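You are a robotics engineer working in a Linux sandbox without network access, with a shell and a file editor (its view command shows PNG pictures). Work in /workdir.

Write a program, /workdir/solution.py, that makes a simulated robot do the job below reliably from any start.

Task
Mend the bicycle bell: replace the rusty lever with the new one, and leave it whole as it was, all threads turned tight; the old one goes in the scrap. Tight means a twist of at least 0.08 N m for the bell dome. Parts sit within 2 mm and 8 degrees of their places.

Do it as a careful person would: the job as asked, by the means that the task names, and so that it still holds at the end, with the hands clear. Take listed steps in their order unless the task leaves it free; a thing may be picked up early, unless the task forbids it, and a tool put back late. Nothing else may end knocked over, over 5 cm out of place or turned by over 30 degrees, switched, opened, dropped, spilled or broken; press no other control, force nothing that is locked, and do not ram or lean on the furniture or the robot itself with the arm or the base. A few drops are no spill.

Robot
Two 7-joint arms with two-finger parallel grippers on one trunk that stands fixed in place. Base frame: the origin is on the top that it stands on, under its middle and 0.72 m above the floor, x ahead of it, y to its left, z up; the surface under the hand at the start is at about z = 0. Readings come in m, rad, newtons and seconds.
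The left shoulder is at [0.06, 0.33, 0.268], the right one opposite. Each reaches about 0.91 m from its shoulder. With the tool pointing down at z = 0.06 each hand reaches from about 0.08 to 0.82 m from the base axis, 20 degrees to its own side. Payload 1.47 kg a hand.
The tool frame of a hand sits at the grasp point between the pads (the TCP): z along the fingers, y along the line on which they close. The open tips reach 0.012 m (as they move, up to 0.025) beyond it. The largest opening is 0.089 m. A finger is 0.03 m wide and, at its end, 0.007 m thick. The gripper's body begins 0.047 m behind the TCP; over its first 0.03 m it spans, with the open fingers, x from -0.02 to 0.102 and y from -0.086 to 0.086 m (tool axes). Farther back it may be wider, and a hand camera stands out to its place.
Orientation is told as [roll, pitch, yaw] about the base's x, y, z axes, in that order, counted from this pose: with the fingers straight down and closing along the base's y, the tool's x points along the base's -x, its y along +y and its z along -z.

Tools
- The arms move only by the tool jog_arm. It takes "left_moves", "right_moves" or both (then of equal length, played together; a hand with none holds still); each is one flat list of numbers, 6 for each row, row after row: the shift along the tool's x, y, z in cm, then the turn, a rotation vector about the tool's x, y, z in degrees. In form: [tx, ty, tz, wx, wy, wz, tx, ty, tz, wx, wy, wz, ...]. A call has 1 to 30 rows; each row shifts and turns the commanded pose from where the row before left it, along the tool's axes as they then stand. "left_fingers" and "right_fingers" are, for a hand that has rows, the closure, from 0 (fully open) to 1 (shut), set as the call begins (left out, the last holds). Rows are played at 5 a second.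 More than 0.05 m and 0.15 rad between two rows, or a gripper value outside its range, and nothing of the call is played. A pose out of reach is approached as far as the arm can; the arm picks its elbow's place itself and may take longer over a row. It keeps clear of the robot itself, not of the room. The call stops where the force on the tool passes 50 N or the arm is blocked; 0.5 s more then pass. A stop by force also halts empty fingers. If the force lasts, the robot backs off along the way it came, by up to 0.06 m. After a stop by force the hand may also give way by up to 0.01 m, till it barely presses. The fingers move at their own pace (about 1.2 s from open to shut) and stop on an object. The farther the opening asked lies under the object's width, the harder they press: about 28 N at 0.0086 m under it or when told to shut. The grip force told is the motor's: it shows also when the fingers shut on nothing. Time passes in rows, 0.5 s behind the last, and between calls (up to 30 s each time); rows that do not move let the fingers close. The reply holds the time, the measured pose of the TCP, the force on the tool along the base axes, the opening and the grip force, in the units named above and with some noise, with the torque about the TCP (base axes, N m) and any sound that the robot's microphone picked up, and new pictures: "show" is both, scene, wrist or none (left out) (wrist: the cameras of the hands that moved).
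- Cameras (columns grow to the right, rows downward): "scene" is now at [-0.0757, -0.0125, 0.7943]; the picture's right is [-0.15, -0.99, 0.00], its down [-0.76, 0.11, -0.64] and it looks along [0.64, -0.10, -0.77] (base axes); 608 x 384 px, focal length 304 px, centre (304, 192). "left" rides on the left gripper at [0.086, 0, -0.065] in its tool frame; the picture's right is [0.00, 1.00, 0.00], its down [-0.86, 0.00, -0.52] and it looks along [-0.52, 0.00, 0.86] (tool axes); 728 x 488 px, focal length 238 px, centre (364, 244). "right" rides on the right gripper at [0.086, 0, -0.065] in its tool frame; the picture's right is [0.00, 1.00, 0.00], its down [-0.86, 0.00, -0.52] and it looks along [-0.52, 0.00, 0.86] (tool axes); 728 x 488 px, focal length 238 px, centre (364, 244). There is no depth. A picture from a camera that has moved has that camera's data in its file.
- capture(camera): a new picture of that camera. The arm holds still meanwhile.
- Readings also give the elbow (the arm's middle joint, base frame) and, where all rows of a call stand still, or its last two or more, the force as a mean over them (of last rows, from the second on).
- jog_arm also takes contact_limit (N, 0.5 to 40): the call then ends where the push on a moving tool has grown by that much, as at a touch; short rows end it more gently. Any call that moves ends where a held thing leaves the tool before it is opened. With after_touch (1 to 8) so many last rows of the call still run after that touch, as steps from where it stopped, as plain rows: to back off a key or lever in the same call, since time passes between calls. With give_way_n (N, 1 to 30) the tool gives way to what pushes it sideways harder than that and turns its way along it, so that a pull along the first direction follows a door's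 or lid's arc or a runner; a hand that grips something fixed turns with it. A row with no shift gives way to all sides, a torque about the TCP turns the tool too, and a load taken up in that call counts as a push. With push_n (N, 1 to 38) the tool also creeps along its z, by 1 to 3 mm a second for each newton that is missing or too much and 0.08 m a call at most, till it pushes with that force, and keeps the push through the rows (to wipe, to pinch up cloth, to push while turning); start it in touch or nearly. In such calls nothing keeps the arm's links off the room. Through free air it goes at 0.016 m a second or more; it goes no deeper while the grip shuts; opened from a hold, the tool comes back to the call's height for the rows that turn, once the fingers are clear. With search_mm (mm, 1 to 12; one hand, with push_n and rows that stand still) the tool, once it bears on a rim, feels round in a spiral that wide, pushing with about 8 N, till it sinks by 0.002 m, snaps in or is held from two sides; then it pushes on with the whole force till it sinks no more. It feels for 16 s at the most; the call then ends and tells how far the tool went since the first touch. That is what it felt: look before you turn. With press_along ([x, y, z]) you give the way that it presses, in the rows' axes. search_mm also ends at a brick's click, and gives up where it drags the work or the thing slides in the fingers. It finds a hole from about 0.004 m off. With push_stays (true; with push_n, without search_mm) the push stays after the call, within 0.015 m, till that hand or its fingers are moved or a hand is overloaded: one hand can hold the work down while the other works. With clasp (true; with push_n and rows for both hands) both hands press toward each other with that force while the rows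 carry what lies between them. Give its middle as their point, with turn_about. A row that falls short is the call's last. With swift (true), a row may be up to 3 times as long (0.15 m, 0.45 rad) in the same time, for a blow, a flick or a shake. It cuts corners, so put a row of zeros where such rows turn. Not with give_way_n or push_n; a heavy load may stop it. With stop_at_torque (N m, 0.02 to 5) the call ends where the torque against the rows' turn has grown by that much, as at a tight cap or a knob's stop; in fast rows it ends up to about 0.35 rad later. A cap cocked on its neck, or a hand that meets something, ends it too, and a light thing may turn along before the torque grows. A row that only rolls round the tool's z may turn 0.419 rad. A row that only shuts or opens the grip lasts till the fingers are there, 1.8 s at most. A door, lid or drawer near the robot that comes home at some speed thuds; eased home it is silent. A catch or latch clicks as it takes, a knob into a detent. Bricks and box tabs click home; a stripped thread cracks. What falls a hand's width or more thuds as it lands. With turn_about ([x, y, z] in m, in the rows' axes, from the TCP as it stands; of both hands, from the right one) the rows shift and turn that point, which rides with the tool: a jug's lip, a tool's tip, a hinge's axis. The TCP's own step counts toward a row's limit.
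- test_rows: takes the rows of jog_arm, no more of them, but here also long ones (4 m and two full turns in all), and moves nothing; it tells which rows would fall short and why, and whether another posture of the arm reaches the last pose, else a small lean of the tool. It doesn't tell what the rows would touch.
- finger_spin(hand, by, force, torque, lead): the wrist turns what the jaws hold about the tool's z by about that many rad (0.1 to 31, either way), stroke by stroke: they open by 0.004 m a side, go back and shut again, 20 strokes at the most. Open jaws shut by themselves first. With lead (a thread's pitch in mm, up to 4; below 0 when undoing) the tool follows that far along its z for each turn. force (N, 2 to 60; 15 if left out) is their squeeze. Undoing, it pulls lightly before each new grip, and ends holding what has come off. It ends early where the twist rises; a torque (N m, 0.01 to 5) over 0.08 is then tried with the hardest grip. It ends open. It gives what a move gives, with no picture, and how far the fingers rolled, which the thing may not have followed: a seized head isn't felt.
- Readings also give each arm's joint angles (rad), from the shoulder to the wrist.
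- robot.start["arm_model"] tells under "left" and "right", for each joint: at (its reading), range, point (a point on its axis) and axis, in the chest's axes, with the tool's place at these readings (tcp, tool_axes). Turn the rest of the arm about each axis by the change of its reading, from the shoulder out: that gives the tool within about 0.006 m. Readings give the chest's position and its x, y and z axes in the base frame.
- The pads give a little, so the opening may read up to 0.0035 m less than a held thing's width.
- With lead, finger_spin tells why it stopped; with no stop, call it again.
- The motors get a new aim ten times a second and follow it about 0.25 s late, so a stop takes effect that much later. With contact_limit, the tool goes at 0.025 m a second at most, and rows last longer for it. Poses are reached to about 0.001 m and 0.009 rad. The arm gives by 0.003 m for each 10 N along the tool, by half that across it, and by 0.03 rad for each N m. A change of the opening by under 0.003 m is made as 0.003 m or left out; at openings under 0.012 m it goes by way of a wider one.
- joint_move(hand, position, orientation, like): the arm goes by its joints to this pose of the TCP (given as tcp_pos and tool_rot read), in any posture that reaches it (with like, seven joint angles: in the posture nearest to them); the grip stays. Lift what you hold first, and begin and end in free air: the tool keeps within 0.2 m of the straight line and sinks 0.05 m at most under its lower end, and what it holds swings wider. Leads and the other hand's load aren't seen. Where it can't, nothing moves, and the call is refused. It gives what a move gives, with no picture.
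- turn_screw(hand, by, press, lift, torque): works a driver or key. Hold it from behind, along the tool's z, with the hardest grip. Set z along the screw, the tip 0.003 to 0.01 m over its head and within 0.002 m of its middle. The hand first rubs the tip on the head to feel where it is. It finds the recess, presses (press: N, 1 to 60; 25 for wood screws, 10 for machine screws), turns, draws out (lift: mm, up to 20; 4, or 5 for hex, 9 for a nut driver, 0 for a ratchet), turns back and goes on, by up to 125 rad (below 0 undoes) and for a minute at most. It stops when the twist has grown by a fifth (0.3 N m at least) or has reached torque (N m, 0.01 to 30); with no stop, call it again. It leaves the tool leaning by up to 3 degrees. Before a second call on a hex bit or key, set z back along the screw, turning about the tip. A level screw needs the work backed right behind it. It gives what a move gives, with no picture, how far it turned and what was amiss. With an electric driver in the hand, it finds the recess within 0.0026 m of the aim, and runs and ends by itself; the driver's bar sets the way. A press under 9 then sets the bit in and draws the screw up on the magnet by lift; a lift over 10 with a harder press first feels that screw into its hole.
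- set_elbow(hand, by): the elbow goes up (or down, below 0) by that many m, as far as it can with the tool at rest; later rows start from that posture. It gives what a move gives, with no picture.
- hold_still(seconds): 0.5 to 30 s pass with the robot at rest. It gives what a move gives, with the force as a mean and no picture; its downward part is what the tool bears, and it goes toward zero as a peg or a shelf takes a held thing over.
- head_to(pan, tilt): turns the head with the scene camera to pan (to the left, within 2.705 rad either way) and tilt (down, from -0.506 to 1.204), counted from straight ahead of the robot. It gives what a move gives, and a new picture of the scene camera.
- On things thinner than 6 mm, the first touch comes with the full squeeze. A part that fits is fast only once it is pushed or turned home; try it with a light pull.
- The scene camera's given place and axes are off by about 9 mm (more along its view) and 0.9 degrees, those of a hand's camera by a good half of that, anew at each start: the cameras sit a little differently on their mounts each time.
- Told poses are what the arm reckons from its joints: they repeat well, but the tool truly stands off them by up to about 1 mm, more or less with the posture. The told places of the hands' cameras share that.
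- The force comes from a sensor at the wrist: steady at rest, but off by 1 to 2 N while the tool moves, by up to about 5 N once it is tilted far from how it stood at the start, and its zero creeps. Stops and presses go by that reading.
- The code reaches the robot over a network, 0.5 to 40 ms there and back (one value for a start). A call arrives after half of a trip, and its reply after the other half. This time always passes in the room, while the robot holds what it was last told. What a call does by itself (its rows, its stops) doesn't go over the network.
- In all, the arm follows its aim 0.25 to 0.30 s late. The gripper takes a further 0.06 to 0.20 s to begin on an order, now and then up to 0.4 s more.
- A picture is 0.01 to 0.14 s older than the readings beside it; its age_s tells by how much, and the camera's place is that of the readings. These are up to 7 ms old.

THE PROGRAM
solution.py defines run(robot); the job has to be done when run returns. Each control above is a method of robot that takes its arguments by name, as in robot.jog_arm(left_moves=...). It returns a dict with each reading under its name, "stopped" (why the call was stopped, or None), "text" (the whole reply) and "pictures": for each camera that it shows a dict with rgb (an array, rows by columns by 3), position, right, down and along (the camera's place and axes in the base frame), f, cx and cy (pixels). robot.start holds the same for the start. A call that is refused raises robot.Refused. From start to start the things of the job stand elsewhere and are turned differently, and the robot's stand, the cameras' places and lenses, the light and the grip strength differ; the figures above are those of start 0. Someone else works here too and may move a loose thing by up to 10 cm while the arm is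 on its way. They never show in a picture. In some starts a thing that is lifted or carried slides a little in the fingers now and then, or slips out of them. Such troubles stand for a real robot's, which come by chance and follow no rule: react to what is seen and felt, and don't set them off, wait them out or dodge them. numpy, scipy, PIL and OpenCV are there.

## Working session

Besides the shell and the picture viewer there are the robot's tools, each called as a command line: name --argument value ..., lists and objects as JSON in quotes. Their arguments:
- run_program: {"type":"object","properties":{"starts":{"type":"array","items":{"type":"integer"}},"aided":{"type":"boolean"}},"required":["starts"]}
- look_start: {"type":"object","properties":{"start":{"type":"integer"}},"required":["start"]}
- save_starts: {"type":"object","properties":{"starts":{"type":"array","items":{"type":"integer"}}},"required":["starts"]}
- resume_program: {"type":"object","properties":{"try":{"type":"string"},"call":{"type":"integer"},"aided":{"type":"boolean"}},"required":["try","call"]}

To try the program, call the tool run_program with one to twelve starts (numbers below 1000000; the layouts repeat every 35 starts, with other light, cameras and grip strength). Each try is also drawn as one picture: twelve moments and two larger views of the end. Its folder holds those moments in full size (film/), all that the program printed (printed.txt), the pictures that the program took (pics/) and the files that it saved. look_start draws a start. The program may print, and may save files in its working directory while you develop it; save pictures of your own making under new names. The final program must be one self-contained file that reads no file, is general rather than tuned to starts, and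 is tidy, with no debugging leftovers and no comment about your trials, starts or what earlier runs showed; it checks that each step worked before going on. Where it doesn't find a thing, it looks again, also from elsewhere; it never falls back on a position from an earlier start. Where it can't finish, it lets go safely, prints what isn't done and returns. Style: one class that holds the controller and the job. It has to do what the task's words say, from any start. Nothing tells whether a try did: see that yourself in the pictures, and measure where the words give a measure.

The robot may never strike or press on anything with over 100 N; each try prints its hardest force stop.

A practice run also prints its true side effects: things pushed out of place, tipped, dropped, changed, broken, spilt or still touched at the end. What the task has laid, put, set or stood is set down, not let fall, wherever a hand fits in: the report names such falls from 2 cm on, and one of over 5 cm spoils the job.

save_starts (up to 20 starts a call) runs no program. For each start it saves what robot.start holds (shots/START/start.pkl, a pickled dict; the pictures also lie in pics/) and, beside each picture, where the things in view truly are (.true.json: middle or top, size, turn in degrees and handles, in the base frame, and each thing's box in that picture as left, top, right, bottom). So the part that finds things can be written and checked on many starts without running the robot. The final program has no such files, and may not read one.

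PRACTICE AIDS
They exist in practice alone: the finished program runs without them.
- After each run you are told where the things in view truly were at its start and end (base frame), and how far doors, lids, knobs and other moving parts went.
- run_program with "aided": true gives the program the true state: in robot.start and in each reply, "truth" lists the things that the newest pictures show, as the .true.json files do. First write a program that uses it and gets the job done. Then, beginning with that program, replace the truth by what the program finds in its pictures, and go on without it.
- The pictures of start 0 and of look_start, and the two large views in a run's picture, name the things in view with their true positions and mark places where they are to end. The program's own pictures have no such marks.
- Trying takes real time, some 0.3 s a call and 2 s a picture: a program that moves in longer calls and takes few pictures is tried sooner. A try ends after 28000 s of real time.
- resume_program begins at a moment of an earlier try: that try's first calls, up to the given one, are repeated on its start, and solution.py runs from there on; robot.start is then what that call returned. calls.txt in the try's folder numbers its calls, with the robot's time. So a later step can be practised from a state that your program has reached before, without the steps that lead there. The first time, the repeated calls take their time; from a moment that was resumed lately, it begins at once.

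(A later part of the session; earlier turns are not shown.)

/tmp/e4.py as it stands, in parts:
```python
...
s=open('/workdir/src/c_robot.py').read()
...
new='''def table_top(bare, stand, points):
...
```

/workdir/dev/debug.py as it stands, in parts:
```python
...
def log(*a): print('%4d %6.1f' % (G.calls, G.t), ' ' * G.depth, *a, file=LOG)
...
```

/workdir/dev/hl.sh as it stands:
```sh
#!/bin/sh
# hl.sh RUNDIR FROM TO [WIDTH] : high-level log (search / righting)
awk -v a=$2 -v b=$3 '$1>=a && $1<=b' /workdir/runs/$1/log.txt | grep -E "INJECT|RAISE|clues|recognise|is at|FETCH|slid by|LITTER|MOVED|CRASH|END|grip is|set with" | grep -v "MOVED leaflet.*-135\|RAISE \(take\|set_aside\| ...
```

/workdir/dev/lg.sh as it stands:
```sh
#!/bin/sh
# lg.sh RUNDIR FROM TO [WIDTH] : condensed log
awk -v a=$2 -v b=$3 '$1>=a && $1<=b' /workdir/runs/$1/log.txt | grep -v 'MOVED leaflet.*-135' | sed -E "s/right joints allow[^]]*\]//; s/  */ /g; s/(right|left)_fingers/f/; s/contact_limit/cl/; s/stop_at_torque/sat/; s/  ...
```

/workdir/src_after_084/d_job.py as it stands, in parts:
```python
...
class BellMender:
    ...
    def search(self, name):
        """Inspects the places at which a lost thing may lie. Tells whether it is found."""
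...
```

```bash
cd /workdir && sh dev/lg.sh 085_start1192 312 349 190 | grep -v "look v\|set_e" | head -60
```

```text
 312 471.0 recognise [45, 46, 47, 48] 0.80 (547.6 150.6 4.7 y167.8 t90.0)
 312 471.0 is at (547.6 150.6 4.7 y167.8 t90.0) tilt 90 mid (539.7 159.1 11.7 y0.0 t0.0) False TRUE [0.54, 0.159, 0.011] y-12.0 t90
 312 471.0 -> inspect True
 312 471.0 -> search True
 312 471.0 FETCH new lever
 312 471.0 PICK new lever
 313 480.8 . l 1 {f: 0.25} (546.7 150.3 79.9 y-65.4 t0.4) F [0.4 -0.3 0.5] Tz 0.03 w66.3 
 315 483.3 . l 9 {f: 0.25} (543.8 166.8 67.7 y-108.2 t0.1) F [-0.3 -0.4 1.] Tz 0.03 w66.3 
 315 483.3 CONFIRM new lever
 316 483.3 fit new lever v49 share 0.78 (547.5 150.3 4.7 y166.4 t90.0) moved [0.0 0.0 -0.4 -0.0 -1.4 -0.0] TRUE [0.54, 0.159, 0.011] y-12.0 t90
 316 483.3 fit new lever v49 share 0.77 (547.5 150.2 4.7 y166.5 t90.0) moved [0.0 0.0 -0.4 -0.0 -1.4 -0.0] TRUE [0.54, 0.159, 0.011] y-12.0 t90
 316 483.3 -> confirm True
 316 483.3 CLOSE_ON new lever
 317 484.3 . l 1 {f: 0.25} (543.5 166.0 52.4 y-109.6 t0.0) F [0.1 -0.2 0.7] Tz 0.03 w66.3 
 318 486.0 . l 6 {cl: 4} (543.8 166.7 23.0 y-109.5 t0.0) F [0.4 -0.2 0.7] Tz 0.03 w66.3 
 319 486.0 MOVED new lever [0.54, 0.159, 0.011] -12.0 90 -> [0.541, 0.145, 0.011] -39.0 90
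 319 487.3 . l 1 {f: 0.49} (543.9 167.0 23.5 y-109.5 t0.0) F [0.1 -0.2 1.3] Tz 0.03 w45.6 
 319 487.3 RAISE close_on the fingers did not get hold of the new lever
 319 487.3 RAISE pick the fingers did not get hold of the new lever
 319 487.3 RAISE fetch the fingers did not get hold of the new lever
 319 487.3 RAISE take the fingers did not get hold of the new lever
 319 487.3 RAISE install the fingers did not get hold of the new lever
 319 487.3 RECOVER new lever
 320 488.5 . l 1 {f: 0.36} (543.9 167.0 23.4 y-109.5 t0.0) F [0.2 -0.4 0.5] Tz 0.02 w56.4 
 321 491.4 . l 12 {cl: 10} (544.2 167.1 84.2 y-109.5 t0.1) F [0.2 -0.1 0.6] Tz 0.02 w56.4 
 321 491.4 USE left
 322 493.9 . l 10 (544.6 165.4 359.2 y-109.5 t0.0) F [0.3 -0.1 0.5] Tz 0.03 w56.4 
 323 498.9 . l joint 0 (509.2 269.0 360.1 y37.4 t0.1) F [0.4 -0.4 0.5] Tz 0.03 w56.4 
 323 498.9 SEARCH new lever
 323 498.9 INSPECT new lever
 324 500.3 . l 1 {f: 0.0} (509.2 269.0 360.1 y37.4 t0.1) F [0.5 -0.2 0.6] Tz 0.03 w88.5 
 326 502.6 . l 8 {f: 0.0} (546.8 150.6 303.8 y24.8 t0.2) F [0. -0.2 0.5] Tz 0.03 w88.5 
 327 504.7 . l 8 {f: 0.0} (548.2 150.3 80.0 y24.8 t0.3) F [0.3 0.2 0.3] Tz 0.03 w88.5 
 330 506.9 . l 8 {f: 0.0} (547.3 150.3 80.1 y69.7 t0.2) F [0.1 -0.5 0.6] Tz 0.04 w88.5 
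 331 509.1 . l 8 {f: 0.0} (547.0 149.9 79.8 y114.7 t0.0) F [0. -0.3 0.5] Tz 0.04 w88.5 
 334 511.3 . l 8 {f: 0.0} (547.8 149.8 80.1 y160.0 t0.2) F [0. -0.2 0.6] Tz 0.02 w88.5 
 335 513.4 . l 8 {f: 0.0} (547.3 150.2 79.8 y-155.5 t0.3) F [0.1 -0.4 0.5] Tz 0.03 w88.5 
 338 515.7 . l 8 {f: 0.0} (547.1 150.5 79.7 y-110.3 t0.0) F [-0.2 -0.3 0.7] Tz 0.03 w88.5 
 339 517.9 . l 8 {f: 0.0} (547.5 149.8 79.2 y-65.2 t0.1) F [0.4 -0.2 0.9] Tz 0.03 w88.5 
 341 519.0 recognise [50, 51, 52, 53] 0.82 (543.4 134.0 4.7 y141.2 t90.0)
 341 519.0 is at (543.4 134.0 4.7 y141.2 t90.0) tilt 90 mid (538.0 144.4 11.7 y0.0 t0.0) False TRUE [0.541, 0.145, 0.011] y-39.0 t90
 341 519.0 -> inspect True
 341 519.0 -> search True
 341 519.0 INSTALL new lever
 341 519.0 TAKE new lever
 341 519.0 FETCH new lever
 341 519.0 PICK new lever
 342 529.6 . l 1 {f: 0.25} (547.5 150.1 79.2 y-65.2 t0.1) F [0. -0.3 0.7] Tz 0.03 w66.3 
 344 532.7 . l 13 {f: 0.25} (547.5 150.5 68.2 y-134.8 t0.1) F [0.8 -0.4 0.9] Tz 0.03 w66.3 
 344 532.7 CONFIRM new lever
 345 532.7 fit new lever v54 share 0.84 (543.2 134.1 4.7 y139.7 t90.0) moved [0.2 0.0 -0.1 -0.0 -1.5 -0.0] TRUE [0.541, 0.145, 0.011] y-39.0 t90
 345 532.7 fit new lever v54 share 0.83 (543.2 134.0 4.7 y139.7 t90.0) moved [0.2 0.0 -0.1 -0.0 -1.5 -0.0] TRUE [0.541, 0.145, 0.011] y-39.0 t90
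 345 532.7 -> confirm True
 345 532.7 CLOSE_ON new lever
 346 533.7 . l 1 {f: 0.25} (547.2 149.2 52.9 y-136.5 t0.1) F [-0.1 -0.3 0.9] Tz 0.03 w66.3 
 347 535.6 . l 7 {cl: 4} (547.3 151.1 22.0 y-136.4 t0.1) F [0.2 -0.1 0.9] Tz 0.03 w66.3 
 348 535.6 MOVED new lever [0.541, 0.145, 0.011] -39.0 90 -> [0.537, 0.134, 0.011] -60.0 90
 348 537.0 . l 1 {f: 0.49} (547.7 150.7 23.6 y-136.4 t0.0) F [1. 0.5 3.1] Tz 0.0 w45.6 
 348 537.0 RAISE close_on the fingers did not get hold of the new lever
 348 537.0 RAISE pick the fingers did not get hold of the new lever
```

```bash
cd /workdir && cat > dev/endgrip.py <<'E'
import glob,re,sys,collections
for f in sorted(glob.glob('/workdir/runs/0[5-9]*/log.txt')):
    L=open(f).read().split('\n'); out=[]
    for i,l in enumerate(L):
        if 'CLOSE_ON' in l and 'lever' in l:
            m=[x for x in L[i+1:i+8] if ' jog_a ' in x][:3]
            if len(m)<3: continue
            w=[float(re.search(r' w([\d.]+)',x).group(1)) for x in m]
            if w[0]<60: continue
            fit=[x for x in L[i-4:i] if ' fit ' in x][-1]
            t=re.search(r'\(([-\d.]+) ([-\d.]+) ([-\d.]+) y([-\d.]+) t([-\d.]+)\)',fit)
            tt=re.search(r'\(([-\d.]+) ([-\d.]+) ([-\d.]+) y([-\d.]+) t([-\d.]+)\)',m[2])
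            bad=any('RAISE close_on' in x for x in L[i+1:i+9])
            out.append('%s[z%.0f t%.0f|o%.0f p%.0f w%.1f]'%('X' if bad else '',float(t.group(3)),float(t.group(5)),w[0],float(tt.group(5)),w[2]))
    if out: print(f.split('/')[-2],' '.join(out[:7]), len(out))
E
python3 dev/endgrip.py | tail -60 | cut -c1-230
```

```text
053_start234 [z5 t90|o66 p0 w55.6] 1
053_start236 X[z5 t90|o66 p0 w44.7] X[z5 t90|o66 p0 w44.7] [z5 t90|o66 p30 w56.0] 3
053_start244 [z-0 t0|o66 p0 w40.9] [z5 t90|o66 p30 w56.0] 2
060_start253 [z-0 t0|o68 p30 w40.7] 1
061_start260 [z-0 t0|o67 p0 w40.7] 1
065_start1023 [z-0 t0|o62 p30 w7.2] 1
066_start1035 X[z58 t89|o66 p0 w44.7] 1
066_start1039 X[z4 t90|o67 p42 w2.4] [z4 t90|o66 p30 w55.9] 2
066_start1041 [z11 t90|o67 p14 w34.0] 1
066_start1043 [z6 t89|o66 p0 w55.2] 1
066_start1045 [z-1 t0|o66 p1 w33.1] [z-1 t0|o62 p1 w30.8] [z-1 t0|o64 p1 w28.3] [z-1 t0|o62 p2 w30.4] 4
067_start260 [z-0 t0|o68 p0 w7.3] 1
070_start1045 X[z-1 t0|o66 p1 w28.3] X[z-1 t0|o68 p1 w39.6] X[z-1 t0|o63 p0 w0.0] [z4 t90|o66 p0 w55.7] [z4 t90|o66 p30 w55.7] 5
071_start1041 [z-0 t0|o64 p0 w40.5] 1
073_start1045 [z4 t90|o66 p0 w55.7] 1
075_start1043 X[z6 t90|o66 p14 w0.0] [z6 t90|o63 p14 w6.0] 2
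077_start1158 X[z70 t90|o63 p15 w74.0] 1
077_start1160 [z11 t88|o64 p30 w6.8] 1
077_start1163 [z-0 t0|o61 p30 w7.2] 1
077_start1166 [z5 t90|o66 p30 w55.9] 1
077_start1182 [z9 t90|o65 p0 w55.1] 1
078_start1158 X[z69 t90|o63 p0 w74.0] X[z69 t90|o62 p0 w72.8] X[z69 t90|o62 p0 w73.3] X[z69 t90|o63 p0 w74.0] 4
084_start1045 [z-1 t0|o66 p0 w28.3] 1
085_start1191 [z5 t90|o67 p30 w55.5] 1
085_start1192 [z12 t34|o68 p68 w55.5] X[z5 t90|o66 p0 w45.6] X[z5 t90|o66 p0 w45.6] X[z5 t90|o66 p0 w44.7] X[z5 t90|o67 p0 w45.6] X[z5 t90|o66 p0 w45.3] X[z5 t90|o66 p0 w45.3] 15
085_start1195 [z4 t90|o66 p0 w55.5] [z4 t90|o66 p0 w55.5] 2
085_start1219 [z5 t90|o66 p0 w55.5] [z13 t34|o68 p68 w58.0] [z5 t90|o66 p30 w55.5] 3
```

```bash
cd /workdir && cat > dev/endgrip.py <<'E'
import glob,re,sys,collections,numpy as np
for f in sorted(glob.glob('/workdir/runs/0[4-9]*/log.txt')):
    L=open(f).read().split('\n'); out=[]
    for i,l in enumerate(L):
        if 'CLOSE_ON' in l and 'lever' in l:
            m=[x for x in L[i+1:i+8] if ' jog_a ' in x][:3]
            if len(m)<3: continue
            w=[float(re.search(r' w([\d.]+)',x).group(1)) for x in m]
            if not 65<w[0]<69: continue
            fit=[x for x in L[i-4:i] if ' fit ' in x][-1]
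            t=[float(x) for x in re.search(r'\(([-\d.]+) ([-\d.]+) ([-\d.]+) y([-\d.]+) t([-\d.]+)\)',fit).groups()]
            tt=[float(x) for x in re.search(r'\(([-\d.]+) ([-\d.]+) ([-\d.]+) y([-\d.]+) t([-\d.]+)\)',m[1]).groups()]
            if abs(t[4]-90)>3: continue
            bad=any('RAISE close_on' in x for x in L[i+1:i+9])
            a=np.radians(t[3]); ex=np.array([np.cos(a),np.sin(a)]); ez=np.array([np.sin(a),-np.cos(a)])
            d=np.array(tt[:2])-t[:2]
            out.append('%s[p%.0f z%.1f dx%.1f dz%.1f rel%.0f w%.1f %s]'%('X' if bad else '',tt[4],tt[2],d@ex,d@ez,(tt[3]-t[3]+180)%360-180,w[2],m[2].split('. ')[1][0]))
    if out: print(f.split('/')[-2],' '.join(out))
E
python3 dev/endgrip.py | tail -40 | cut -c1-800
```

```text
045_start217 [p30 z26.4 dx7.4 dz4.2 rel-96 w55.2 r] [p0 z21.3 dx5.4 dz-14.9 rel-84 w57.5 r]
053_start234 [p0 z22.7 dx6.2 dz14.4 rel84 w55.6 r]
053_start236 X[p0 z23.3 dx7.0 dz15.4 rel84 w44.7 r] X[p0 z23.1 dx7.0 dz14.2 rel84 w44.7 r] [p30 z27.1 dx7.9 dz4.5 rel84 w56.0 r]
053_start244 [p30 z26.7 dx8.0 dz4.9 rel84 w56.0 r]
066_start1035 X[p0 z76.0 dx-7.9 dz-8.3 rel-96 w44.7 r]
066_start1039 X[p42 z27.0 dx7.9 dz17.0 rel84 w2.4 r] [p30 z26.8 dx8.5 dz4.8 rel84 w55.9 r]
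066_start1041 [p15 z32.1 dx4.4 dz20.7 rel71 w34.0 r]
066_start1043 [p0 z24.1 dx-7.7 dz-14.7 rel-96 w55.2 r]
070_start1045 [p0 z21.9 dx7.4 dz14.9 rel84 w55.7 r] [p30 z27.1 dx8.6 dz4.5 rel84 w55.7 r]
073_start1045 [p0 z21.4 dx6.9 dz14.9 rel84 w55.7 r]
075_start1043 X[p15 z27.9 dx10.5 dz9.8 rel98 w0.0 r]
077_start1166 [p30 z27.7 dx9.1 dz3.6 rel84 w55.9 r]
077_start1182 [p0 z27.1 dx-8.0 dz-14.6 rel-96 w55.1 l]
085_start1191 [p30 z27.8 dx8.6 dz3.8 rel84 w55.5 r]
085_start1192 X[p0 z23.0 dx7.4 dz15.2 rel84 w45.6 l] X[p0 z22.0 dx7.9 dz15.7 rel84 w45.6 l] X[p0 z21.8 dx6.9 dz14.6 rel84 w44.7 l] X[p0 z22.5 dx7.4 dz14.8 rel84 w45.6 l] X[p0 z22.1 dx6.8 dz14.8 rel84 w45.3 l] X[p0 z22.9 dx7.4 dz15.3 rel84 w45.3 l] X[p0 z21.4 dx8.2 dz15.3 rel84 w45.9 l] X[p0 z22.7 dx6.9 dz15.0 rel84 w45.6 l] X[p0 z21.6 dx7.6 dz14.9 rel84 w45.9 l] X[p0 z22.6 dx6.7 dz15.3 rel84 w44.7 l] X[p0 z22.4 dx7.7 dz14.9 rel84 w45.9 l] X[p0 z22.8 dx7.2 dz14.7 rel84 w44.7 l] [p30 z26.4 dx8.3 dz4.0 rel84 w55.5 l] X[p0 z22.7 dx7.0 dz14.6 rel84 w45.9 l]
085_start1195 [p0 z20.3 dx8.0 dz-0.4 rel84 w55.5 r] [p0 z21.7 dx7.0 dz15.0 rel84 w55.5 r]
085_start1219 [p0 z23.1 dx7.4 dz15.1 rel84 w55.5 r] [p30 z27.6 dx9.0 dz5.3 rel84 w55.5 r]
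```

```bash
cd /workdir && sh dev/hl.sh 085_start1193 0 420 150 | head -50; echo; sh dev/hl.sh 085_start1198 150 420 150 | head -30; echo; sh dev/hl.sh 085_start1200 400 900 150 | grep -v "clues gear TRUE" | head -40
```

```text
45 clues tray 0.97(290 -560 -0 y90 t0) 0.06(234 -402 -0 y60 t0) TRUE [0.29,-0.56,0.012] y-90 t0
45 clues new lever 0.76(350 -125 -0 y-160 t0) 0.44(378 -696 -0 y-160 t0) 0.32(208 -699 -0 y-160 t0) TRUE [0.344,-0.134,0.007] y-54 t0
97 INJECT dome (304 -300 108 y164 t0)
98 MOVED bell dome [0.304,-0,0.124] -89 0 -> [0.372,-0.299,0.027] -13 115
99 MOVED bell dome [0.372,-0.299,0.027] -13 115 -> [0.393,-0.295,0.014] 55 175
100 RAISE reach_spot the dome slipped out of the fingers
121 clues dome 0.78(390 -290 -0 y0 t0) 0.20(321 -599 -0 y0 t0) TRUE [0.393,-0.295,0.014] y55 t175
136 recognise [13,14,15,16] 0.74 (391 -294 24 y18 t0)
136 is at (391 -294 24 y18 t0) tilt 180 mid (391 -294 11 y0 t0) False TRUE [0.393,-0.295,0.014] y55 t175
136 FETCH dome
151 MOVED bell dome [0.38,-0.343,0.031] -46 66 -> [0.387,-0.391,0.016] 74 161
170 recognise [19,20,21,22] 0.79 (385 -389 24 y16 t0)
170 is at (385 -389 24 y24 t0) tilt 180 mid (385 -389 11 y0 t0) False TRUE [0.386,-0.389,0.013] y76 t180
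170 FETCH dome
187 MOVED bell dome [0.38,-0.342,0.032] -36 66 -> [0.383,-0.393,0.018] 32 153
207 recognise [25,26,27,28] 0.76 (379 -391 25 y13 t0)
207 is at (379 -391 25 y7 t0) tilt 179 mid (379 -391 12 y0 t0) False TRUE [0.383,-0.393,0.018] y32 t153
207 FETCH dome
215 MOVED bell dome [0.383,-0.393,0.018] 32 153 -> [0.38,-0.39,0.013] 27 180
226 MOVED bell dome [0.38,-0.343,0.032] 165 66 -> [0.38,-0.382,0.017] -150 155
227 MOVED bell dome [0.38,-0.382,0.017] -150 155 -> [0.379,-0.39,0.013] -146 180
245 recognise [31,32,33,34] 0.79 (377 -391 25 y12 t0)
245 is at (377 -391 25 y108 t0) tilt 179 mid (377 -391 12 y0 t0) False TRUE [0.379,-0.39,0.013] y-146 t180
245 FETCH dome
262 MOVED bell dome [0.38,-0.344,0.031] 171 66 -> [0.379,-0.392,0.018] 175 157
263 MOVED bell dome [0.379,-0.392,0.018] 175 157 -> [0.377,-0.389,0.013] 170 180
281 recognise [37,38,39,40] 0.76 (375 -389 25 y10 t0)
281 is at (375 -389 25 y60 t0) tilt 179 mid (375 -389 12 y0 t0) False TRUE [0.377,-0.389,0.013] y170 t180
281 FETCH dome
298 MOVED bell dome [0.38,-0.343,0.031] -175 66 -> [0.379,-0.389,0.014] 164 177
317 recognise [43,44,45,46] 0.76 (378 -390 25 y21 t0)
317 is at (378 -390 25 y41 t0) tilt 179 mid (378 -390 12 y0 t0) False TRUE [0.379,-0.39,0.013] y164 t180
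317 FETCH dome
340 MOVED bell dome [0.225,-0.101,0.032] -131 69 -> [0.256,-0.134,0.017] -148 163
341 MOVED bell dome [0.256,-0.134,0.017] -148 163 -> [0.254,-0.132,0.013] -148 180
360 recognise [49,50,51,52] 0.75 (254 -133 25 y8 t0)
360 is at (254 -133 25 y55 t0) tilt 179 mid (254 -133 12 y0 t0) False TRUE [0.254,-0.132,0.013] y-148 t180
360 FETCH dome
378 MOVED bell dome [0.38,-0.342,0.032] -2 66 -> [0.386,-0.371,0.024] 51 123
397 recognise [55,56,57,58] 0.75 (380 -392 25 y25 t0)
397 is at (380 -392 25 y120 t0) tilt 179 mid (380 -392 12 y0 t0) False TRUE [0.386,-0.371,0.024] y51 t123
397 FETCH dome
406 MOVED bell dome [0.386,-0.371,0.024] 51 123 -> [0.381,-0.392,0.013] 102 180
414 MOVED bell dome [0.379,-0.343,0.031] -110 66 -> [0.387,-0.392,0.016] 109 168

160 INJECT gear (276 -314 100 y73 t0)
161 MOVED double gear [0.277,-0.315,0.108] -89 0 -> [0.293,-0.297,0.072] 153 180
163 RAISE reach_spot the gear slipped out of the fingers
185 clues gear 0.51(563 -7 2 y-90 t43) 0.42(581 63 2 y180 t43) 0.38(284 -233 9 y150 t90) TRUE [0.293,-0.297,0.072] y153 t180
188 MOVED leaflet [0.53,-0.359,0.133] -88 0 -> [0.901,-0,0.133] 90 0
189 MOVED leaflet [0.901,-0,0.133] 90 0 -> [0.53,-0.359,0.133] -88 0
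189 MOVED leaflet [0.53,-0.359,0.133] -88 0 -> [0.901,-0,0.133] 90 0
190 MOVED leaflet [0.901,-0,0.133] 90 0 -> [0.53,-0.359,0.133] -88 0
190 MOVED leaflet [0.53,-0.359,0.133] -88 0 -> [0.901,-0,0.133] 90 0
191 MOVED leaflet [0.901,-0,0.133] 90 0 -> [0.53,-0.359,0.133] -88 0
191 MOVED leaflet [0.53,-0.359,0.133] -88 0 -> [0.901,-0,0.133] 90 0
192 MOVED leaflet [0.901,-0,0.133] 90 0 -> [0.53,-0.359,0.133] -88 0
192 MOVED leaflet [0.53,-0.359,0.133] -88 0 -> [0.901,-0,0.133] 90 0
193 MOVED leaflet [0.901,-0,0.133] 90 0 -> [0.53,-0.359,0.133] -88 0
193 MOVED leaflet [0.53,-0.359,0.133] -88 0 -> [0.901,-0,0.133] 90 0
194 MOVED leaflet [0.901,-0,0.133] 90 0 -> [0.53,-0.359,0.133] -88 0
194 MOVED leaflet [0.53,-0.359,0.133] -88 0 -> [0.901,-0,0.133] 90 0
195 MOVED leaflet [0.901,-0,0.133] 90 0 -> [0.53,-0.359,0.133] -88 0
195 MOVED leaflet [0.53,-0.359,0.133] -88 0 -> [0.901,-0,0.133] 90 0
196 MOVED leaflet [0.901,-0,0.133] 90 0 -> [0.53,-0.359,0.133] -88 0
196 MOVED leaflet [0.53,-0.359,0.133] -88 0 -> [0.901,-0,0.133] 90 0
197 MOVED leaflet [0.901,-0,0.133] 90 0 -> [0.53,-0.359,0.133] -88 0
197 MOVED leaflet [0.53,-0.359,0.133] -88 0 -> [0.901,-0,0.133] 90 0
198 MOVED leaflet [0.901,-0,0.133] 90 0 -> [0.53,-0.359,0.133] -88 0
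198 MOVED leaflet [0.53,-0.359,0.133] -88 0 -> [0.901,-0,0.133] 90 0
198 recognise [25,26,27] 0.00 None
199 MOVED leaflet [0.901,-0,0.133] 90 0 -> [0.53,-0.359,0.133] -88 0
199 MOVED leaflet [0.53,-0.359,0.133] -88 0 -> [0.901,-0,0.133] 90 0
200 MOVED leaflet [0.901,-0,0.133] 90 0 -> [0.53,-0.359,0.133] -88 0
201 MOVED leaflet [0.53,-0.359,0.133] -88 0 -> [0.901,-0,0.133] 90 0

423 recognise [66,67,68,69] 0.24 (528 -69 65 y0 t0)
438 recognise [70,71,72,73] 0.30 (572 -102 2 y-60 t43)
452 clues gear 0.69(329 323 10 y30 t90) 0.57(232 327 11 y0 t0) 0.41(577 -91 10 y120 t90) TRUE [0.541,-0.087,0.078] y-19 t0
466 recognise [78,79,80] 0.00 None
487 recognise [81,82,83] 0.00 None
503 clues gear 0.47(796 -115 10 y-90 t90) 0.39(520 -102 2 y-30 t43) 0.20(843 2 -0 y30 t0) TRUE [0.541,-0.087,0.078] y-19 t0
520 recognise [88,89,90,91] 0.31 (797 -101 14 y89 t90)
535 recognise [92,93,94,95] 0.32 (796 -112 2 y-86 t43)
550 recognise [96,97,98,99] 0.32 (526 -86 68 y-17 t43)
564 clues gear 0.57(729 -419 10 y150 t90) 0.52(133 356 2 y0 t43) 0.45(522 -92 10 y60 t90) TRUE [0.541,-0.087,0.078] y-19 t0
583 recognise [104,105,106,107] 0.00 None
614 clues gear 0.54(523 -92 10 y60 t90) 0.42(523 -33 10 y60 t90) 0.40(610 -69 2 y-150 t43) TRUE [0.541,-0.087,0.078] y-19 t0
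632 recognise [112,113,114,115] 0.28 (574 -101 2 y-54 t43)
647 recognise [116,117,118,119] 0.28 (580 -94 10 y-0 t90)
661 clues gear 0.64(285 265 2 y0 t43) 0.62(333 -107 2 y30 t43) 0.59(319 317 2 y-30 t43) TRUE [0.541,-0.087,0.078] y-19 t0
678 recognise [124,125,126,127] 0.00 None
695 recognise [128,129,130,131] 0.00 None
729 recognise [136,137,138,139] 0.32 (576 -47 10 y-110 t90)
744 clues gear 0.65(488 -98 2 y0 t43) 0.58(368 191 2 y-90 t43) 0.49(576 -46 10 y-120 t90) TRUE [0.541,-0.087,0.078] y-19 t0
759 recognise [144,145,146,147] 0.40 (516 -94 11 y0 t0)
772 recognise [148,149,150,151] 0.00 None
790 recognise [152,153,154,155] 0.30 (580 -43 10 y19 t90)
805 recognise [156,157,158,159] 0.32 (572 -94 11 y4 t0)
817 clues gear 0.54(524 -91 10 y60 t90) 0.50(520 -45 10 y-120 t90) 0.29(784 -14 10 y-90 t90) TRUE [0.541,-0.087,0.078] y-19 t0
834 recognise [163,164,165,166] 0.38 (520 -94 11 y14 t0)
849 recognise [167,168,169,170] 0.40 (520 -46 10 y8 t3)
863 clues gear 0.77(233 328 2 y-30 t43) 0.61(518 -105 10 y-120 t90) 0.53(518 -48 10 y-120 t90) TRUE [0.541,-0.087,0.078] y-19 t0
882 recognise [175,176,177,178] 0.00 None
897 clues gear 0.61(524 -48 10 y-60 t90) 0.57(154 311 2 y-30 t43) 0.52(628 -60 10 y-90 t90) TRUE [0.541,-0.087,0.078] y-19 t0
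```

```bash
cd /workdir && sh dev/hl.sh 085_start1198 163 700 150 | grep -v "MOVED leaflet\|clues" | head -24; sh dev/lg.sh 085_start1193 170 190 170 | grep -v "look v\|set_e"; cat src/b_vision.py | sed -n 175,280p
```

```text
163 RAISE reach_spot the gear slipped out of the fingers
198 recognise [25,26,27] 0.00 None
213 recognise [28,29,30,31] 0.00 None
233 recognise [32,33,34,35] 0.27 (304 -269 9 y88 t90)
250 recognise [36,37,38,39] 0.29 (300 -337 9 y-112 t90)
266 recognise [40,41,42,43] 0.29 (310 -266 2 y-18 t43)
282 recognise [44,45,46,47] 0.28 (303 -266 15 y150 t90)
316 recognise [52,53,54,55] 0.24 (275 -312 65 y71 t0)
354 recognise [60,61,62] 0.00 None
391 recognise [67,68,69,70] 0.00 None
406 recognise [71,72,73,74] 0.00 None
427 recognise [75,76,77,78] 0.29 (293 -272 68 y-85 t43)
547 recognise [93,94,95,96] 0.00 None
565 recognise [97,98,99,100] 0.00 None
603 recognise [105,106,107] 0.36 (253 -266 15 y145 t90)
633 recognise [108,109,110] 0.23 (278 -312 65 y74 t0)
650 recognise [111,112,113,114] 0.00 None
697 recognise [119,120,121,122] 0.28 (304 -269 9 y78 t90)
 170 235.8 recognise [19, 20, 21, 22] 0.79 (385.3 -389.5 24.4 y16.7 t0.0)
 170 235.8 is at (385.3 -389.5 24.4 y24.4 t0.0) tilt 180 mid (385.3 -389.5 11.8 y0.0 t0.0) False TRUE [0.386, -0.389, 0.013] y76.0 t180
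 170 235.8 -> inspect True
 170 235.8 -> search True
 170 235.8 FETCH dome
 170 235.8 PICK dome
 171 240.8 . r 1 {f: 0.24} (380.7 -332.5 78.8 y-45.6 t0.3) F [0.1 -0.4 -0.6] Tz -0.02 w67.7 
 173 244.6 . r 15 {f: 0.24} (388.9 -362.7 148.9 y-112.6 t13.9) F [-0.2 -0.2 -0.3] Tz -0.01 w67.7 
 174 248.0 . r 14 {f: 0.24} (395.5 -398.8 149.1 y168.3 t29.4) F [-0.2 0.1 0.] Tz 0.0 w67.7 
 175 251.3 . r 14 {f: 0.24} (397.1 -430.4 65.0 y107.0 t41.9) F [0.2 -0.3 -0.1] Tz 0.01 w67.7 
 175 251.3 CONFIRM dome
 176 251.3 fit dome v23 share 0.98 (385.1 -387.7 24.4 y24.4 t0.0) moved [-0.5 1.7 0.0 -0.0 0.0 -0.0] TRUE [0.386, -0.389, 0.013] y76.0 t180
 176 251.3 fit dome v23 share 0.98 (385.1 -387.7 24.4 y24.4 t0.0) moved [-0.5 1.7 0.0 -0.0 0.0 -0.0] TRUE [0.386, -0.389, 0.013] y76.0 t180
 176 251.3 -> confirm True
 176 251.3 CLOSE_ON dome
 177 252.3 . r 1 {f: 0.24} (393.7 -417.0 54.5 y106.4 t41.8) F [0.2 0.1 -0.1] Tz 0.01 w67.7 
 178 254.1 . r 6 {cl: 4} (388.5 -398.6 32.7 y106.9 t42.1) F [0.3 -0.4 -0.1] Tz 0.01 w67.7 
 179 255.5 . r 1 {f: 0.47} (388.6 -398.8 32.8 y106.9 t42.1) F [0.5 -0.7 0.3] Tz -0.01 w58.0 
 180 258.0 . r 10 {cl: 10} (396.6 -427.6 66.1 y106.8 t42.1) F [0.2 0. -0.4] Tz 0.01 w58.0 TRUE [0.395, -0.417, 0.046] y75.0 t180
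 180 258.0 -> pick True
 180 258.0 LAY_DOWN
 180 258.0 REACH_SPOT
 182 261.3 . r 11 (393.7 -371.9 67.6 y97.6 t14.8) F [0. 0.2 -0.6] Tz -0.01 w58.0 TRUE [0.396, -0.382, 0.048] y49.0 t123
 183 264.1 . r 11 (380.5 -319.2 67.6 y88.8 t72.2) F [-0.3 -0.2 -0.9] Tz 0.03 w58.0 TRUE [0.38, -0.342, 0.066] y-36.0 t66
 184 264.1 HAS_SLID
 184 264.1 fit dome v24 share 0.84 (380.1 -330.2 61.3 y174.4 t66.0) moved [0.2 -1.3 -0.9 -0.3 0.2 -0.0] TRUE [0.38, -0.342, 0.066] y-36.0 t66
 184 264.1 fit dome v24 share 0.83 (380.1 -329.7 61.1 y175.3 t72.2) moved [0.6 -4.0 -4.5 -6.4 -0.7 0.2] TRUE [0.38, -0.342, 0.066] y-36.0 t66
 184 264.1 fit dome v24 share 0.19 (380.1 -330.1 61.1 y176.6 t81.2) moved [0.3 -1.5 -2.9 -8.4 -1.2 -0.0] TRUE [0.38, -0.342, 0.066] y-36.0 t66
 184 264.1 fit dome v24 share 0.82 (380.1 -330.8 60.7 y174.3 t65.3) moved [0.4 -2.7 -1.8 -6.6 -0.7 -0.2] TRUE [0.38, -0.342, 0.066] y-36.0 t66
 184 264.1 fit dome v24 share 0.85 (380.1 -329.4 61.5 y175.3 t71.9) moved [0.3 -1.4 -4.6 8.7 1.3 0.3] TRUE [0.38, -0.342, 0.066] y-36.0 t66
 184 264.1 fit dome v24 share 0.49 (380.1 -332.6 59.5 y173.3 t54.1) moved [0.3 -2.4 -1.2 -3.4 -0.5 -0.1] TRUE [0.38, -0.342, 0.066] y-36.0 t66
 184 264.1 fit dome v24 share 0.83 (380.1 -329.3 61.6 y175.3 t71.8) moved [0.2 -0.7 -6.8 17.7 2.6 0.4] TRUE [0.38, -0.342, 0.066] y-36.0 t66
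 184 264.1 fit dome v24 share 0.41 (380.1 -333.8 58.0 y173.6 t55.6) moved [0.4 -3.3 -1.8 -13.7 -2.1 -0.2] TRUE [0.38, -0.342, 0.066] y-36.0 t66
 184 264.1 -> has_slid False
 185 266.3 . r 6 {cl: 4} (380.1 -320.0 37.6 y87.9 t71.8) F [-0.1 -0.4 -0.6] Tz 0.01 w58.0 TRUE [0.379, -0.343, 0.036] y-36.0 t66
 186 268.2 . r 11 {cl: 2} (380.4 -320.2 33.3 y87.8 t71.8) F [-0.2 -0.4 0.] Tz 0.02 w58.0 STOP 7  TRUE [0.38, -0.342, 0.032] y-36.0 t66
 186 268.2 TIP_OVER
 186 268.2 LET_GO
 187 268.2 MOVED bell dome [0.38, -0.342, 0.032] -36.0 66 -> [0.383, -0.393, 0.018] 32.0 153
 187 269.4 . r 1 {f: 0.24} (380.4 -320.2 33.2 y87.8 t71.8) F [0. -0.2 -0.3] Tz 0.0 w68.0 
 188 270.6 . r 3 (380.3 -320.0 43.5 y87.8 t71.8) F [-0.4 0. -0.3] Tz 0.05 w68.0 
 189 271.8 . r 3 (380.3 -320.5 93.6 y87.9 t71.7) F [-0.3 -0.4 -0.4] Tz 0.03 w68.0 
 189 271.8 SEARCH dome
 189 271.8 INSPECT dome
 190 272.9 . r 1 {f: 0.0} (380.3 -320.6 93.5 y87.9 t71.8) F [-0.4 -0.4 -0.7] Tz 0.04 w88.8 
        side = sides[np.searchsorted(run, stops, "right") - 1]
        points.append(np.stack([np.interp(stops, run, axis) for axis in piece.corners[ring].T], 1))
        normals.append(side[:, ::-1] * [1, -1] / np.linalg.norm(side, axis=1, keepdims=True))
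        inner.append(np.full(len(stops), PALETTE.index(piece.colour)))
    points, normals, inner = (np.concatenate(column) for column in (points, normals, inner))
    world = apply(place, points)
    pixels = project(view, world)
    bodies = [(solids, place), *others, *view.covers]
    outer = cast(view, pixels + 1.5 * normals, bodies)[1]
    keep = inside(view, pixels) & (outer != inner) & (cast(view, pixels - 1.5 * normals, bodies)[1] == inner)
    keep &= cast(view, pixels, bodies)[0] > np.linalg.norm(world - view.camera[:3, 3], axis=1) - 1.5 * MM
    for side in (-3, 3):
        keep &= np.isinf(cast(view, pixels + side * normals, view.covers)[0])
    return points[keep], normals[keep], inner[keep], outer[keep]


def edge_strength(view, spots, normals, change):
    """How much the picture changes across each spot in the way that the change of colour expects."""
    def sample(offset):
        grid = np.ascontiguousarray(spots + offset, np.float32)
        return cv2.remap(view.rgb, grid, None, cv2.INTER_LINEAR, borderMode=cv2.BORDER_REPLICATE)

    across, along = 0.75 * normals[:, None], 0.6 * normals[:, None, ::-1] * [1, -1]
    step = sum(sample(side + across) - sample(side - across) for side in (along, -along)) / 2
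    lighter = change.mean(1, keepdims=True)
    tint = change - lighter
    vivid = np.linalg.norm(tint, axis=1, keepdims=True)
    light = np.where(np.abs(lighter) > 70, step.mean(2) * np.sign(lighter), np.abs(step.mean(2)))
    return np.einsum("nkc,nc->nk", step, tint / np.maximum(vivid, 20)) + light * np.where(vivid > 60, 0.25, 0.8)


def match(view, solids, place, others, reach):
    """Pairs a body's edges with those of the picture: points, normals, pixels and weights."""
    points, normals, inner, outer = outline(view, solids, place, others)
    if not len(points):
        return points, normals, normals, np.zeros(0)
    pixels = project(view, apply(place, points))
    offsets = np.arange(-reach, reach + 0.1, 0.5)
    spots = pixels[:, None] + offsets[:, None] * normals[:, None]
    strength = edge_strength(view, spots, normals, RGB[outer] - RGB[inner])
    found = (strength * np.exp(-0.5 * (offsets / reach) ** 2)).argmax(1)
    best = np.clip(found, 1, len(offsets) - 2)
    before, peak, after = (strength[np.arange(len(best)), best + k] for k in (-1, 0, 1))
    fraction = np.clip((after - before) / np.maximum(2 * (2 * peak - before - after), 1e-3), -1, 1)
    weight = np.clip((peak - 4) / 25, 0, 1) * (found == best)
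    return points, normals, pixels + (offsets[best] + 0.5 * fraction)[:, None] * normals, weight


def fit(views, solids, place, spread, others=(), reaches=(5, 3, 2, 2), axes=None, mount=None, guesses=None):
    """Moves a body till its edges lie on those of the pictures.

    spread tells how far it may shift (mm) and turn (degrees) in the given axes, else in its own. With a
    mount, that of the camera is fitted too. guesses tell where each picture by itself shows the body.
    Returns the pose, the share of the outline that was found, and the mount.
    """
    spread = np.array([*spread, 4, 4, 4, 0.6, 0.6, 0.6]) * np.tile(np.repeat([MM, DEG], 3), 2)
    free = np.diag(spread)[(spread > 0) & (np.arange(12) < (6 if mount is None else 12))]
    numbers, share = np.zeros(len(free)), 0.0
    axes = place if axes is None else axes
    local = inverse(axes) @ place

    def poses(values):
        change = values @ free
        return axes @ nudge(change[:6]) @ local, None if mount is None else mount @ nudge(change[6:])

    def misses(values, matches):
        body, seat = poses(values)
        cameras = [view.camera if mount is None else view.carrier @ seat for view in views]
        return np.concatenate([((project(view, apply(body, points), camera) - pixels) * normals).sum(1)
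                               for view, camera, (points, normals, pixels, _) in zip(views, cameras, matches)])

    for reach in reaches:
        bodies, guesses = guesses or [poses(numbers)[0]] * len(views), None
        matches = [match(view, solids, body, others, reach) for view, body in zip(views, bodies)]
        trust = np.concatenate([pairs[3] for pairs in matches])
        if len(trust) < 10:
            return place, 0.0, mount
        for _ in range(4):
            miss = misses(numbers, matches)
            slopes = np.stack([(misses(numbers + 0.01 * unit, matches) - miss) / 0.01 for unit in np.eye(len(free))], 1)
            weighted = slopes.T * trust / (1 + (miss / (0.3 * reach)) ** 2)
            numbers = numbers - np.linalg.solve(weighted @ slopes + np.eye(len(free)), weighted @ miss + numbers)
        share = np.mean((trust > 0.15) & (np.abs(misses(numbers, matches)) < 1.0))
        if mount is not None:
            for view in views:
                view.camera = view.carrier @ poses(numbers)[1]
    return poses(numbers)[0], share, poses(numbers)[1]


def recognise(views, solids, rests, levels, others, near, guesses=()):
    """How a body lies near a point, from pictures of several sides: how well that fits, and its pose.

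    rests are the directions in it that may point up, levels the heights on which it may lie. That it
    leans or hangs on something is believed only if it fits clearly better.
    """
    guesses, results = list(guesses), [(0.0, None)]
    for up, level in product(rests, levels):
        poses = stances(solids, up, level)
        found = [pair for view in views for pair in sightings(view, solids, poses, others, near, 0.04)]
        guesses += [place for score, place in sorted(found, key=lambda pair: -pair[0])[:2] if score > 0.25]
    for place in guesses:
        for spread, doubt in (((5, 5, 0, 0, 0, 10), 0.0), ((5, 5, 3, 10, 10, 10), 0.1)):
            place, share, _ = fit(views, solids, place, spread, others, (8, 5, 3, 2, 2), middle_of(solids, place))
            if bottom_of(solids, place) > min(levels) - 2.5 * MM:
                results.append((share - doubt, place))
    return max(results, key=lambda result: result[0])
```

```bash
cd /workdir && sed -n 1,174p src/b_vision.py; cat dev/debug.py | sed -n 1,200p | grep -n "def \|pkl"
```

```text
# ---------------------------------------------------------------- pictures

COLOURS = {"table": (155, 190, 165), "red": (160, 45, 45), "gold": (180, 135, 25), "blue": (35, 85, 190),
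           "rust": (140, 72, 45), "cream": (215, 212, 195), "steel": (150, 152, 160), "chrome": (150, 150, 155),
           "black": (35, 35, 38), "hole": (5, 5, 5)}
PALETTE = list(COLOURS)
RGB = np.array(list(COLOURS.values()), float)


def colour_masks(rgb):
    """For each colour of the palette, the pixels that may show it."""
    smooth = cv2.GaussianBlur(rgb, (0, 0), 0.7)
    hue, saturation, value = cv2.split(cv2.cvtColor(smooth, cv2.COLOR_RGB2HSV))
    green = 1 - smooth[..., 0] / np.maximum(smooth[..., 1], 1)
    table = (hue > 70) & (hue < 185) & (saturation > 0.04) & (saturation < 0.45) & (value > 50)
    table &= green > 0.4 * (np.percentile(green[table], 85) if table.any() else 0)
    vivid = (saturation > 0.4) & (value > 35)
    hue = (hue + 30) % 360 - 30
    return np.stack([table,
                     vivid & (hue < 11),
                     vivid & (hue > 28) & (hue < 62),
                     vivid & (hue > 205) & (hue < 250) & (value > 60),
                     vivid & (hue > 7) & (hue < 32),
                     ~table & ~vivid & (value > 110),
                     ~table & ~vivid,
                     ~table,
                     ~table & (value < 100),
                     value >= 0])


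def camera_of(picture):
    axes = np.array([picture["right"], picture["down"], picture["along"]], float).T
    return pose(picture["position"], Rotation.from_matrix(axes).as_matrix())


def view_of(picture, carrier=np.eye(4), mount=None, covers=()):
    """A picture with its camera, which sits on a carrier or else where it is told to be.

    covers are bodies in front of the lens whose edges are not to be trusted.
    """
    rgb = np.asarray(picture["rgb"], np.float32)
    return SimpleNamespace(rgb=rgb, masks=colour_masks(rgb), carrier=carrier, covers=list(covers),
                           camera=camera_of(picture) if mount is None else carrier @ mount, focal=picture["f"],
                           centre=np.array([picture["cx"], picture["cy"]]) - 0.5, size=np.array(rgb.shape[1::-1]))


def project(view, points, camera=None):
    local = apply(inverse(view.camera if camera is None else camera), points)
    return local[..., :2] / np.maximum(local[..., 2:], 1e-3) * view.focal + view.centre


def rays_of(view, pixels):
    flat = (np.asarray(pixels, float) - view.centre) / view.focal
    rays = np.concatenate([flat, np.ones_like(flat[..., :1])], -1) @ view.camera[:3, :3].T
    return rays / np.linalg.norm(rays, axis=-1, keepdims=True)


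def on_level(view, pixel, height):
    """Where a pixel's ray meets a level; far off if it does not look down."""
    ray, origin = rays_of(view, pixel), view.camera[:3, 3]
    return origin + ray * (height - origin[2]) / min(ray[2], -1e-3)


def inside(view, pixels):
    return ((pixels >= 2) & (pixels < view.size - 3)).all(-1)


def shows(view, colour, points):
    """Whether the picture has the colour at each of the points."""
    pixels = project(view, points)
    column, row = np.moveaxis(np.clip(pixels.round(), 0, view.size - 1).astype(int), -1, 0)
    return inside(view, pixels) & view.masks[PALETTE.index(colour), row, column]


def paint(view, bodies, corner, size, step=1):
    """The colours that the bodies give a window of the picture; 0 where none of them is."""
    canvas = np.zeros(tuple(size[::-1]), np.uint8)
    pieces = [(apply(place, piece.corners), piece.colour) for solids, place in bodies for piece in solids]
    for corners, colour in sorted(pieces, key=lambda piece: piece[0][:, 2].max()):
        ahead = corners[(corners - view.camera[:3, 3]) @ view.camera[:3, 2] > 0.02]
        if len(ahead):
            pixels = (project(view, ahead) - corner) / step
            cv2.fillConvexPoly(canvas, cv2.convexHull((pixels * 8).astype(np.int32)), PALETTE.index(colour), shift=3)
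    return canvas


def overlay(view, masks, solids, place):
    """Slides a body's likeness over the picture: how well it agrees at best, and by what shift in pixels.

    masks are the picture's colours, but the first tells where it shows what is known to be there.
    """
    pixels = project(view, apply(place, corners_of(solids)))
    extent = np.ptp(pixels, axis=0)
    step = int(np.ceil(extent.max() / 48))
    play = int(extent.max() / step / 2) + 2
    corner = np.floor(pixels.min(0)).astype(int) - 5 * step
    size = (extent / step).astype(int) + 11
    likeness = paint(view, [(solids, place)], corner, size, step)
    body = (likeness > 0).astype(np.uint8)
    ring = cv2.dilate(body, np.ones((7, 7))) - cv2.dilate(body, np.ones((3, 3)))
    columns, rows = (corner[k] + step * np.arange(-play, size[k] + play) for k in (0, 1))
    window = masks[:, np.clip(rows, 0, view.size[1] - 1)[:, None], np.clip(columns, 0, view.size[0] - 1)]
    window &= inside(view, np.stack(np.meshgrid(columns, rows), -1))

    def count(index, template):
        return cv2.matchTemplate(window[index].astype(np.float32), template.astype(np.float32), cv2.TM_CCORR)

    within = sum(count(index, likeness == index) for index in np.unique(likeness)[1:]) / body.sum()
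    scores = within * count(0, ring) / ring.sum()
    row, column = np.unravel_index(scores.argmax(), scores.shape)
    return scores[row, column], (np.array([column, row]) - play) * step


def sightings(view, solids, poses, others, near, radius):
    """Where a body may stand, by its colours: (score, pose) pairs, the best first.

    poses are those to try, apart from their place on the table; it is looked for within the
    radius about the point near.
    """
    known = paint(view, [*others, *view.covers], (0, 0), view.size)
    explained = (known > 0) & np.take_along_axis(view.masks, known[None], 0)[0]
    masks = view.masks & ~explained
    masks[0] |= explained
    key = view.masks[PALETTE.index(solids[0].colour)]
    taken = cv2.dilate((key & explained).astype(np.uint8), np.ones((3, 3)))
    _, _, stats, middles = cv2.connectedComponentsWithStats((key & (taken == 0)).astype(np.uint8))
    centre = solids[0].corners.mean(0)
    sides = np.sort(np.ptp(solids[0].corners, axis=0))
    span = np.ptp(corners_of(solids), axis=0).max()
    blobs = []
    for area, middle in zip(stats[1:, cv2.CC_STAT_AREA], middles[1:]):
        point = on_level(view, middle, apply(poses[0], centre)[2])
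        depth = np.linalg.norm(point - view.camera[:3, 3])
        scale = view.focal / depth
        if (np.linalg.norm(point[:2] - near[:2]) < radius + span / 2
                and max(0.12 * sides[1] * sides[2] * scale ** 2, 4) < area < 3 * (span * scale) ** 2
                and cast(view, [middle], others)[0][0] > depth - 8 * MM):
            blobs.append((-area / scale ** 2, *middle))
    found = []
    for _, *middle in sorted(blobs)[:6]:
        tries = []
        for stance in poses:
            spot = apply(stance, centre)
            score, offset = overlay(view, masks, solids, pose(on_level(view, middle, spot[2]) - spot) @ stance)
            tries.append((score, pose(on_level(view, middle + offset, spot[2]) - spot) @ stance))
        found += sorted(tries, key=lambda pair: -pair[0])[:1]
    return sorted(found, key=lambda pair: -pair[0])


def cast(view, pixels, bodies):
    """The distance and the colour of the first solid that each pixel shows."""
    rays = rays_of(view, pixels)
    depth, colour = np.full(len(rays), np.inf), np.zeros(len(rays), int)
    for solids, place in bodies:
        origin, local = apply(inverse(place), view.camera[:3, 3]), rays @ place[:3, :3]
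        for piece in solids:
            reach = entry(piece, origin, local)
            colour[reach < depth] = PALETTE.index(piece.colour)
            depth = np.minimum(depth, reach)
    return depth, colour


def outline(view, solids, place, others):
    """The visible colour edges of a body: points in its frame, their normals, and the colours on both sides."""
    points, normals, inner = [], [], []
    for piece in solids:
        pixels = project(view, apply(place, piece.corners))
        ring = cv2.convexHull(pixels.astype(np.float32), returnPoints=False)[:, 0]
        ring = np.append(ring, ring[0])
        sides = np.diff(pixels[ring], axis=0)
        run = np.append(0, np.cumsum(np.linalg.norm(sides, axis=1)))
        stops = np.arange(1, run[-1], max(2, run[-1] / 200))
9:def log(*a): print('%4d %6.1f' % (G.calls, G.t), ' ' * G.depth, *a, file=LOG)
10:def P(m):
14:def N(v): return '[' + ' '.join('%.1f' % x for x in np.array(v) * np.repeat([1000, 1 / DEG], 3)) + ']'
16:def TR(name):
19:def ELB(o, h):
23:    def __init__(s, r): s.r = r; s.start = r.start; s.Refused = r.Refused; s.note(r.start)
24:    def note(s, o):
26:    def one(s, t):
33:    def __getattr__(s, k):
34:        def f(**a):
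51:def fit(views, solids, place, spread, *a, **k):
58:def recognise(views, solids, *a, **k):
64:def clues(self, name, *a):
71:def is_littered(*a):
76:def look(self):
79:    pickle.dump(dict(carrier=v.carrier, mount=self.mounts[self.hand], elbow=self.state[self.hand + '_elbow'], camera=v.camera, focal=v.focal, centre=v.centre, tool=self.tool(), width=self.width(), places=dict(self.places), load=self.load, held=self.held, truth=dict(G.truth), level=self.level, hand=self.hand, seated=set(self.seated)), open('v%03d.pkl' % v.n, 'wb'))
80:    pickle.dump({k: x for k, x in self.__dict__.items() if k not in ('robot', 'state', 'grip')} | {'grip': self.grip and tuple(self.grip), 'state': {k: x for k, x in self.state.items() if k not in ('pictures', 'truth')}}, open('m%04d.pkl' % G.calls, 'wb'))
83:def traced(name):
86:    def g(self, *a, **k):
106:def init(self, robot): G.me = self; _init(self, robot)
109:def run(robot):
115:def restored(robot, run, call):
116:    r = Spy(robot); d = pickle.load(open('/workdir/runs/%s/m%04d.pkl' % (run, call), 'rb'))
122:def _line(frame, event, arg):
126:def run(robot):
129:    finally: _sys.settrace(None); pickle.dump(COV, open('cov.pkl', 'wb'))
```

```bash
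cd /workdir && python3 - <<'E'
from PIL import Image
import glob,re
W=Image.new('RGB',(1600,800))
for r,(run,lo,hi) in enumerate((('085_start1198',299,318),('085_start1200',533,552))):
    fs=sorted(glob.glob('runs/%s/pics/*right.png'%run),key=lambda f:int(re.findall(r'(\d+)_right',f)[0]))
    fs=[f for f in fs if lo<=int(re.findall(r'(\d+)_right',f)[0])<=hi]; print(fs)
    for i,f in enumerate(fs[-4:]):
        im=Image.open(f).crop((284,120,444,280)).resize((400,400),Image.LANCZOS); W.paste(im,(i*400,r*400))
W.save('view/w.png')
E
```

```text
['runs/085_start1198/pics/300_right.png', 'runs/085_start1198/pics/304_right.png', 'runs/085_start1198/pics/308_right.png', 'runs/085_start1198/pics/312_right.png', 'runs/085_start1198/pics/316_right.png']
['runs/085_start1200/pics/533_right.png', 'runs/085_start1200/pics/542_right.png', 'runs/085_start1200/pics/546_right.png', 'runs/085_start1200/pics/549_right.png']
```

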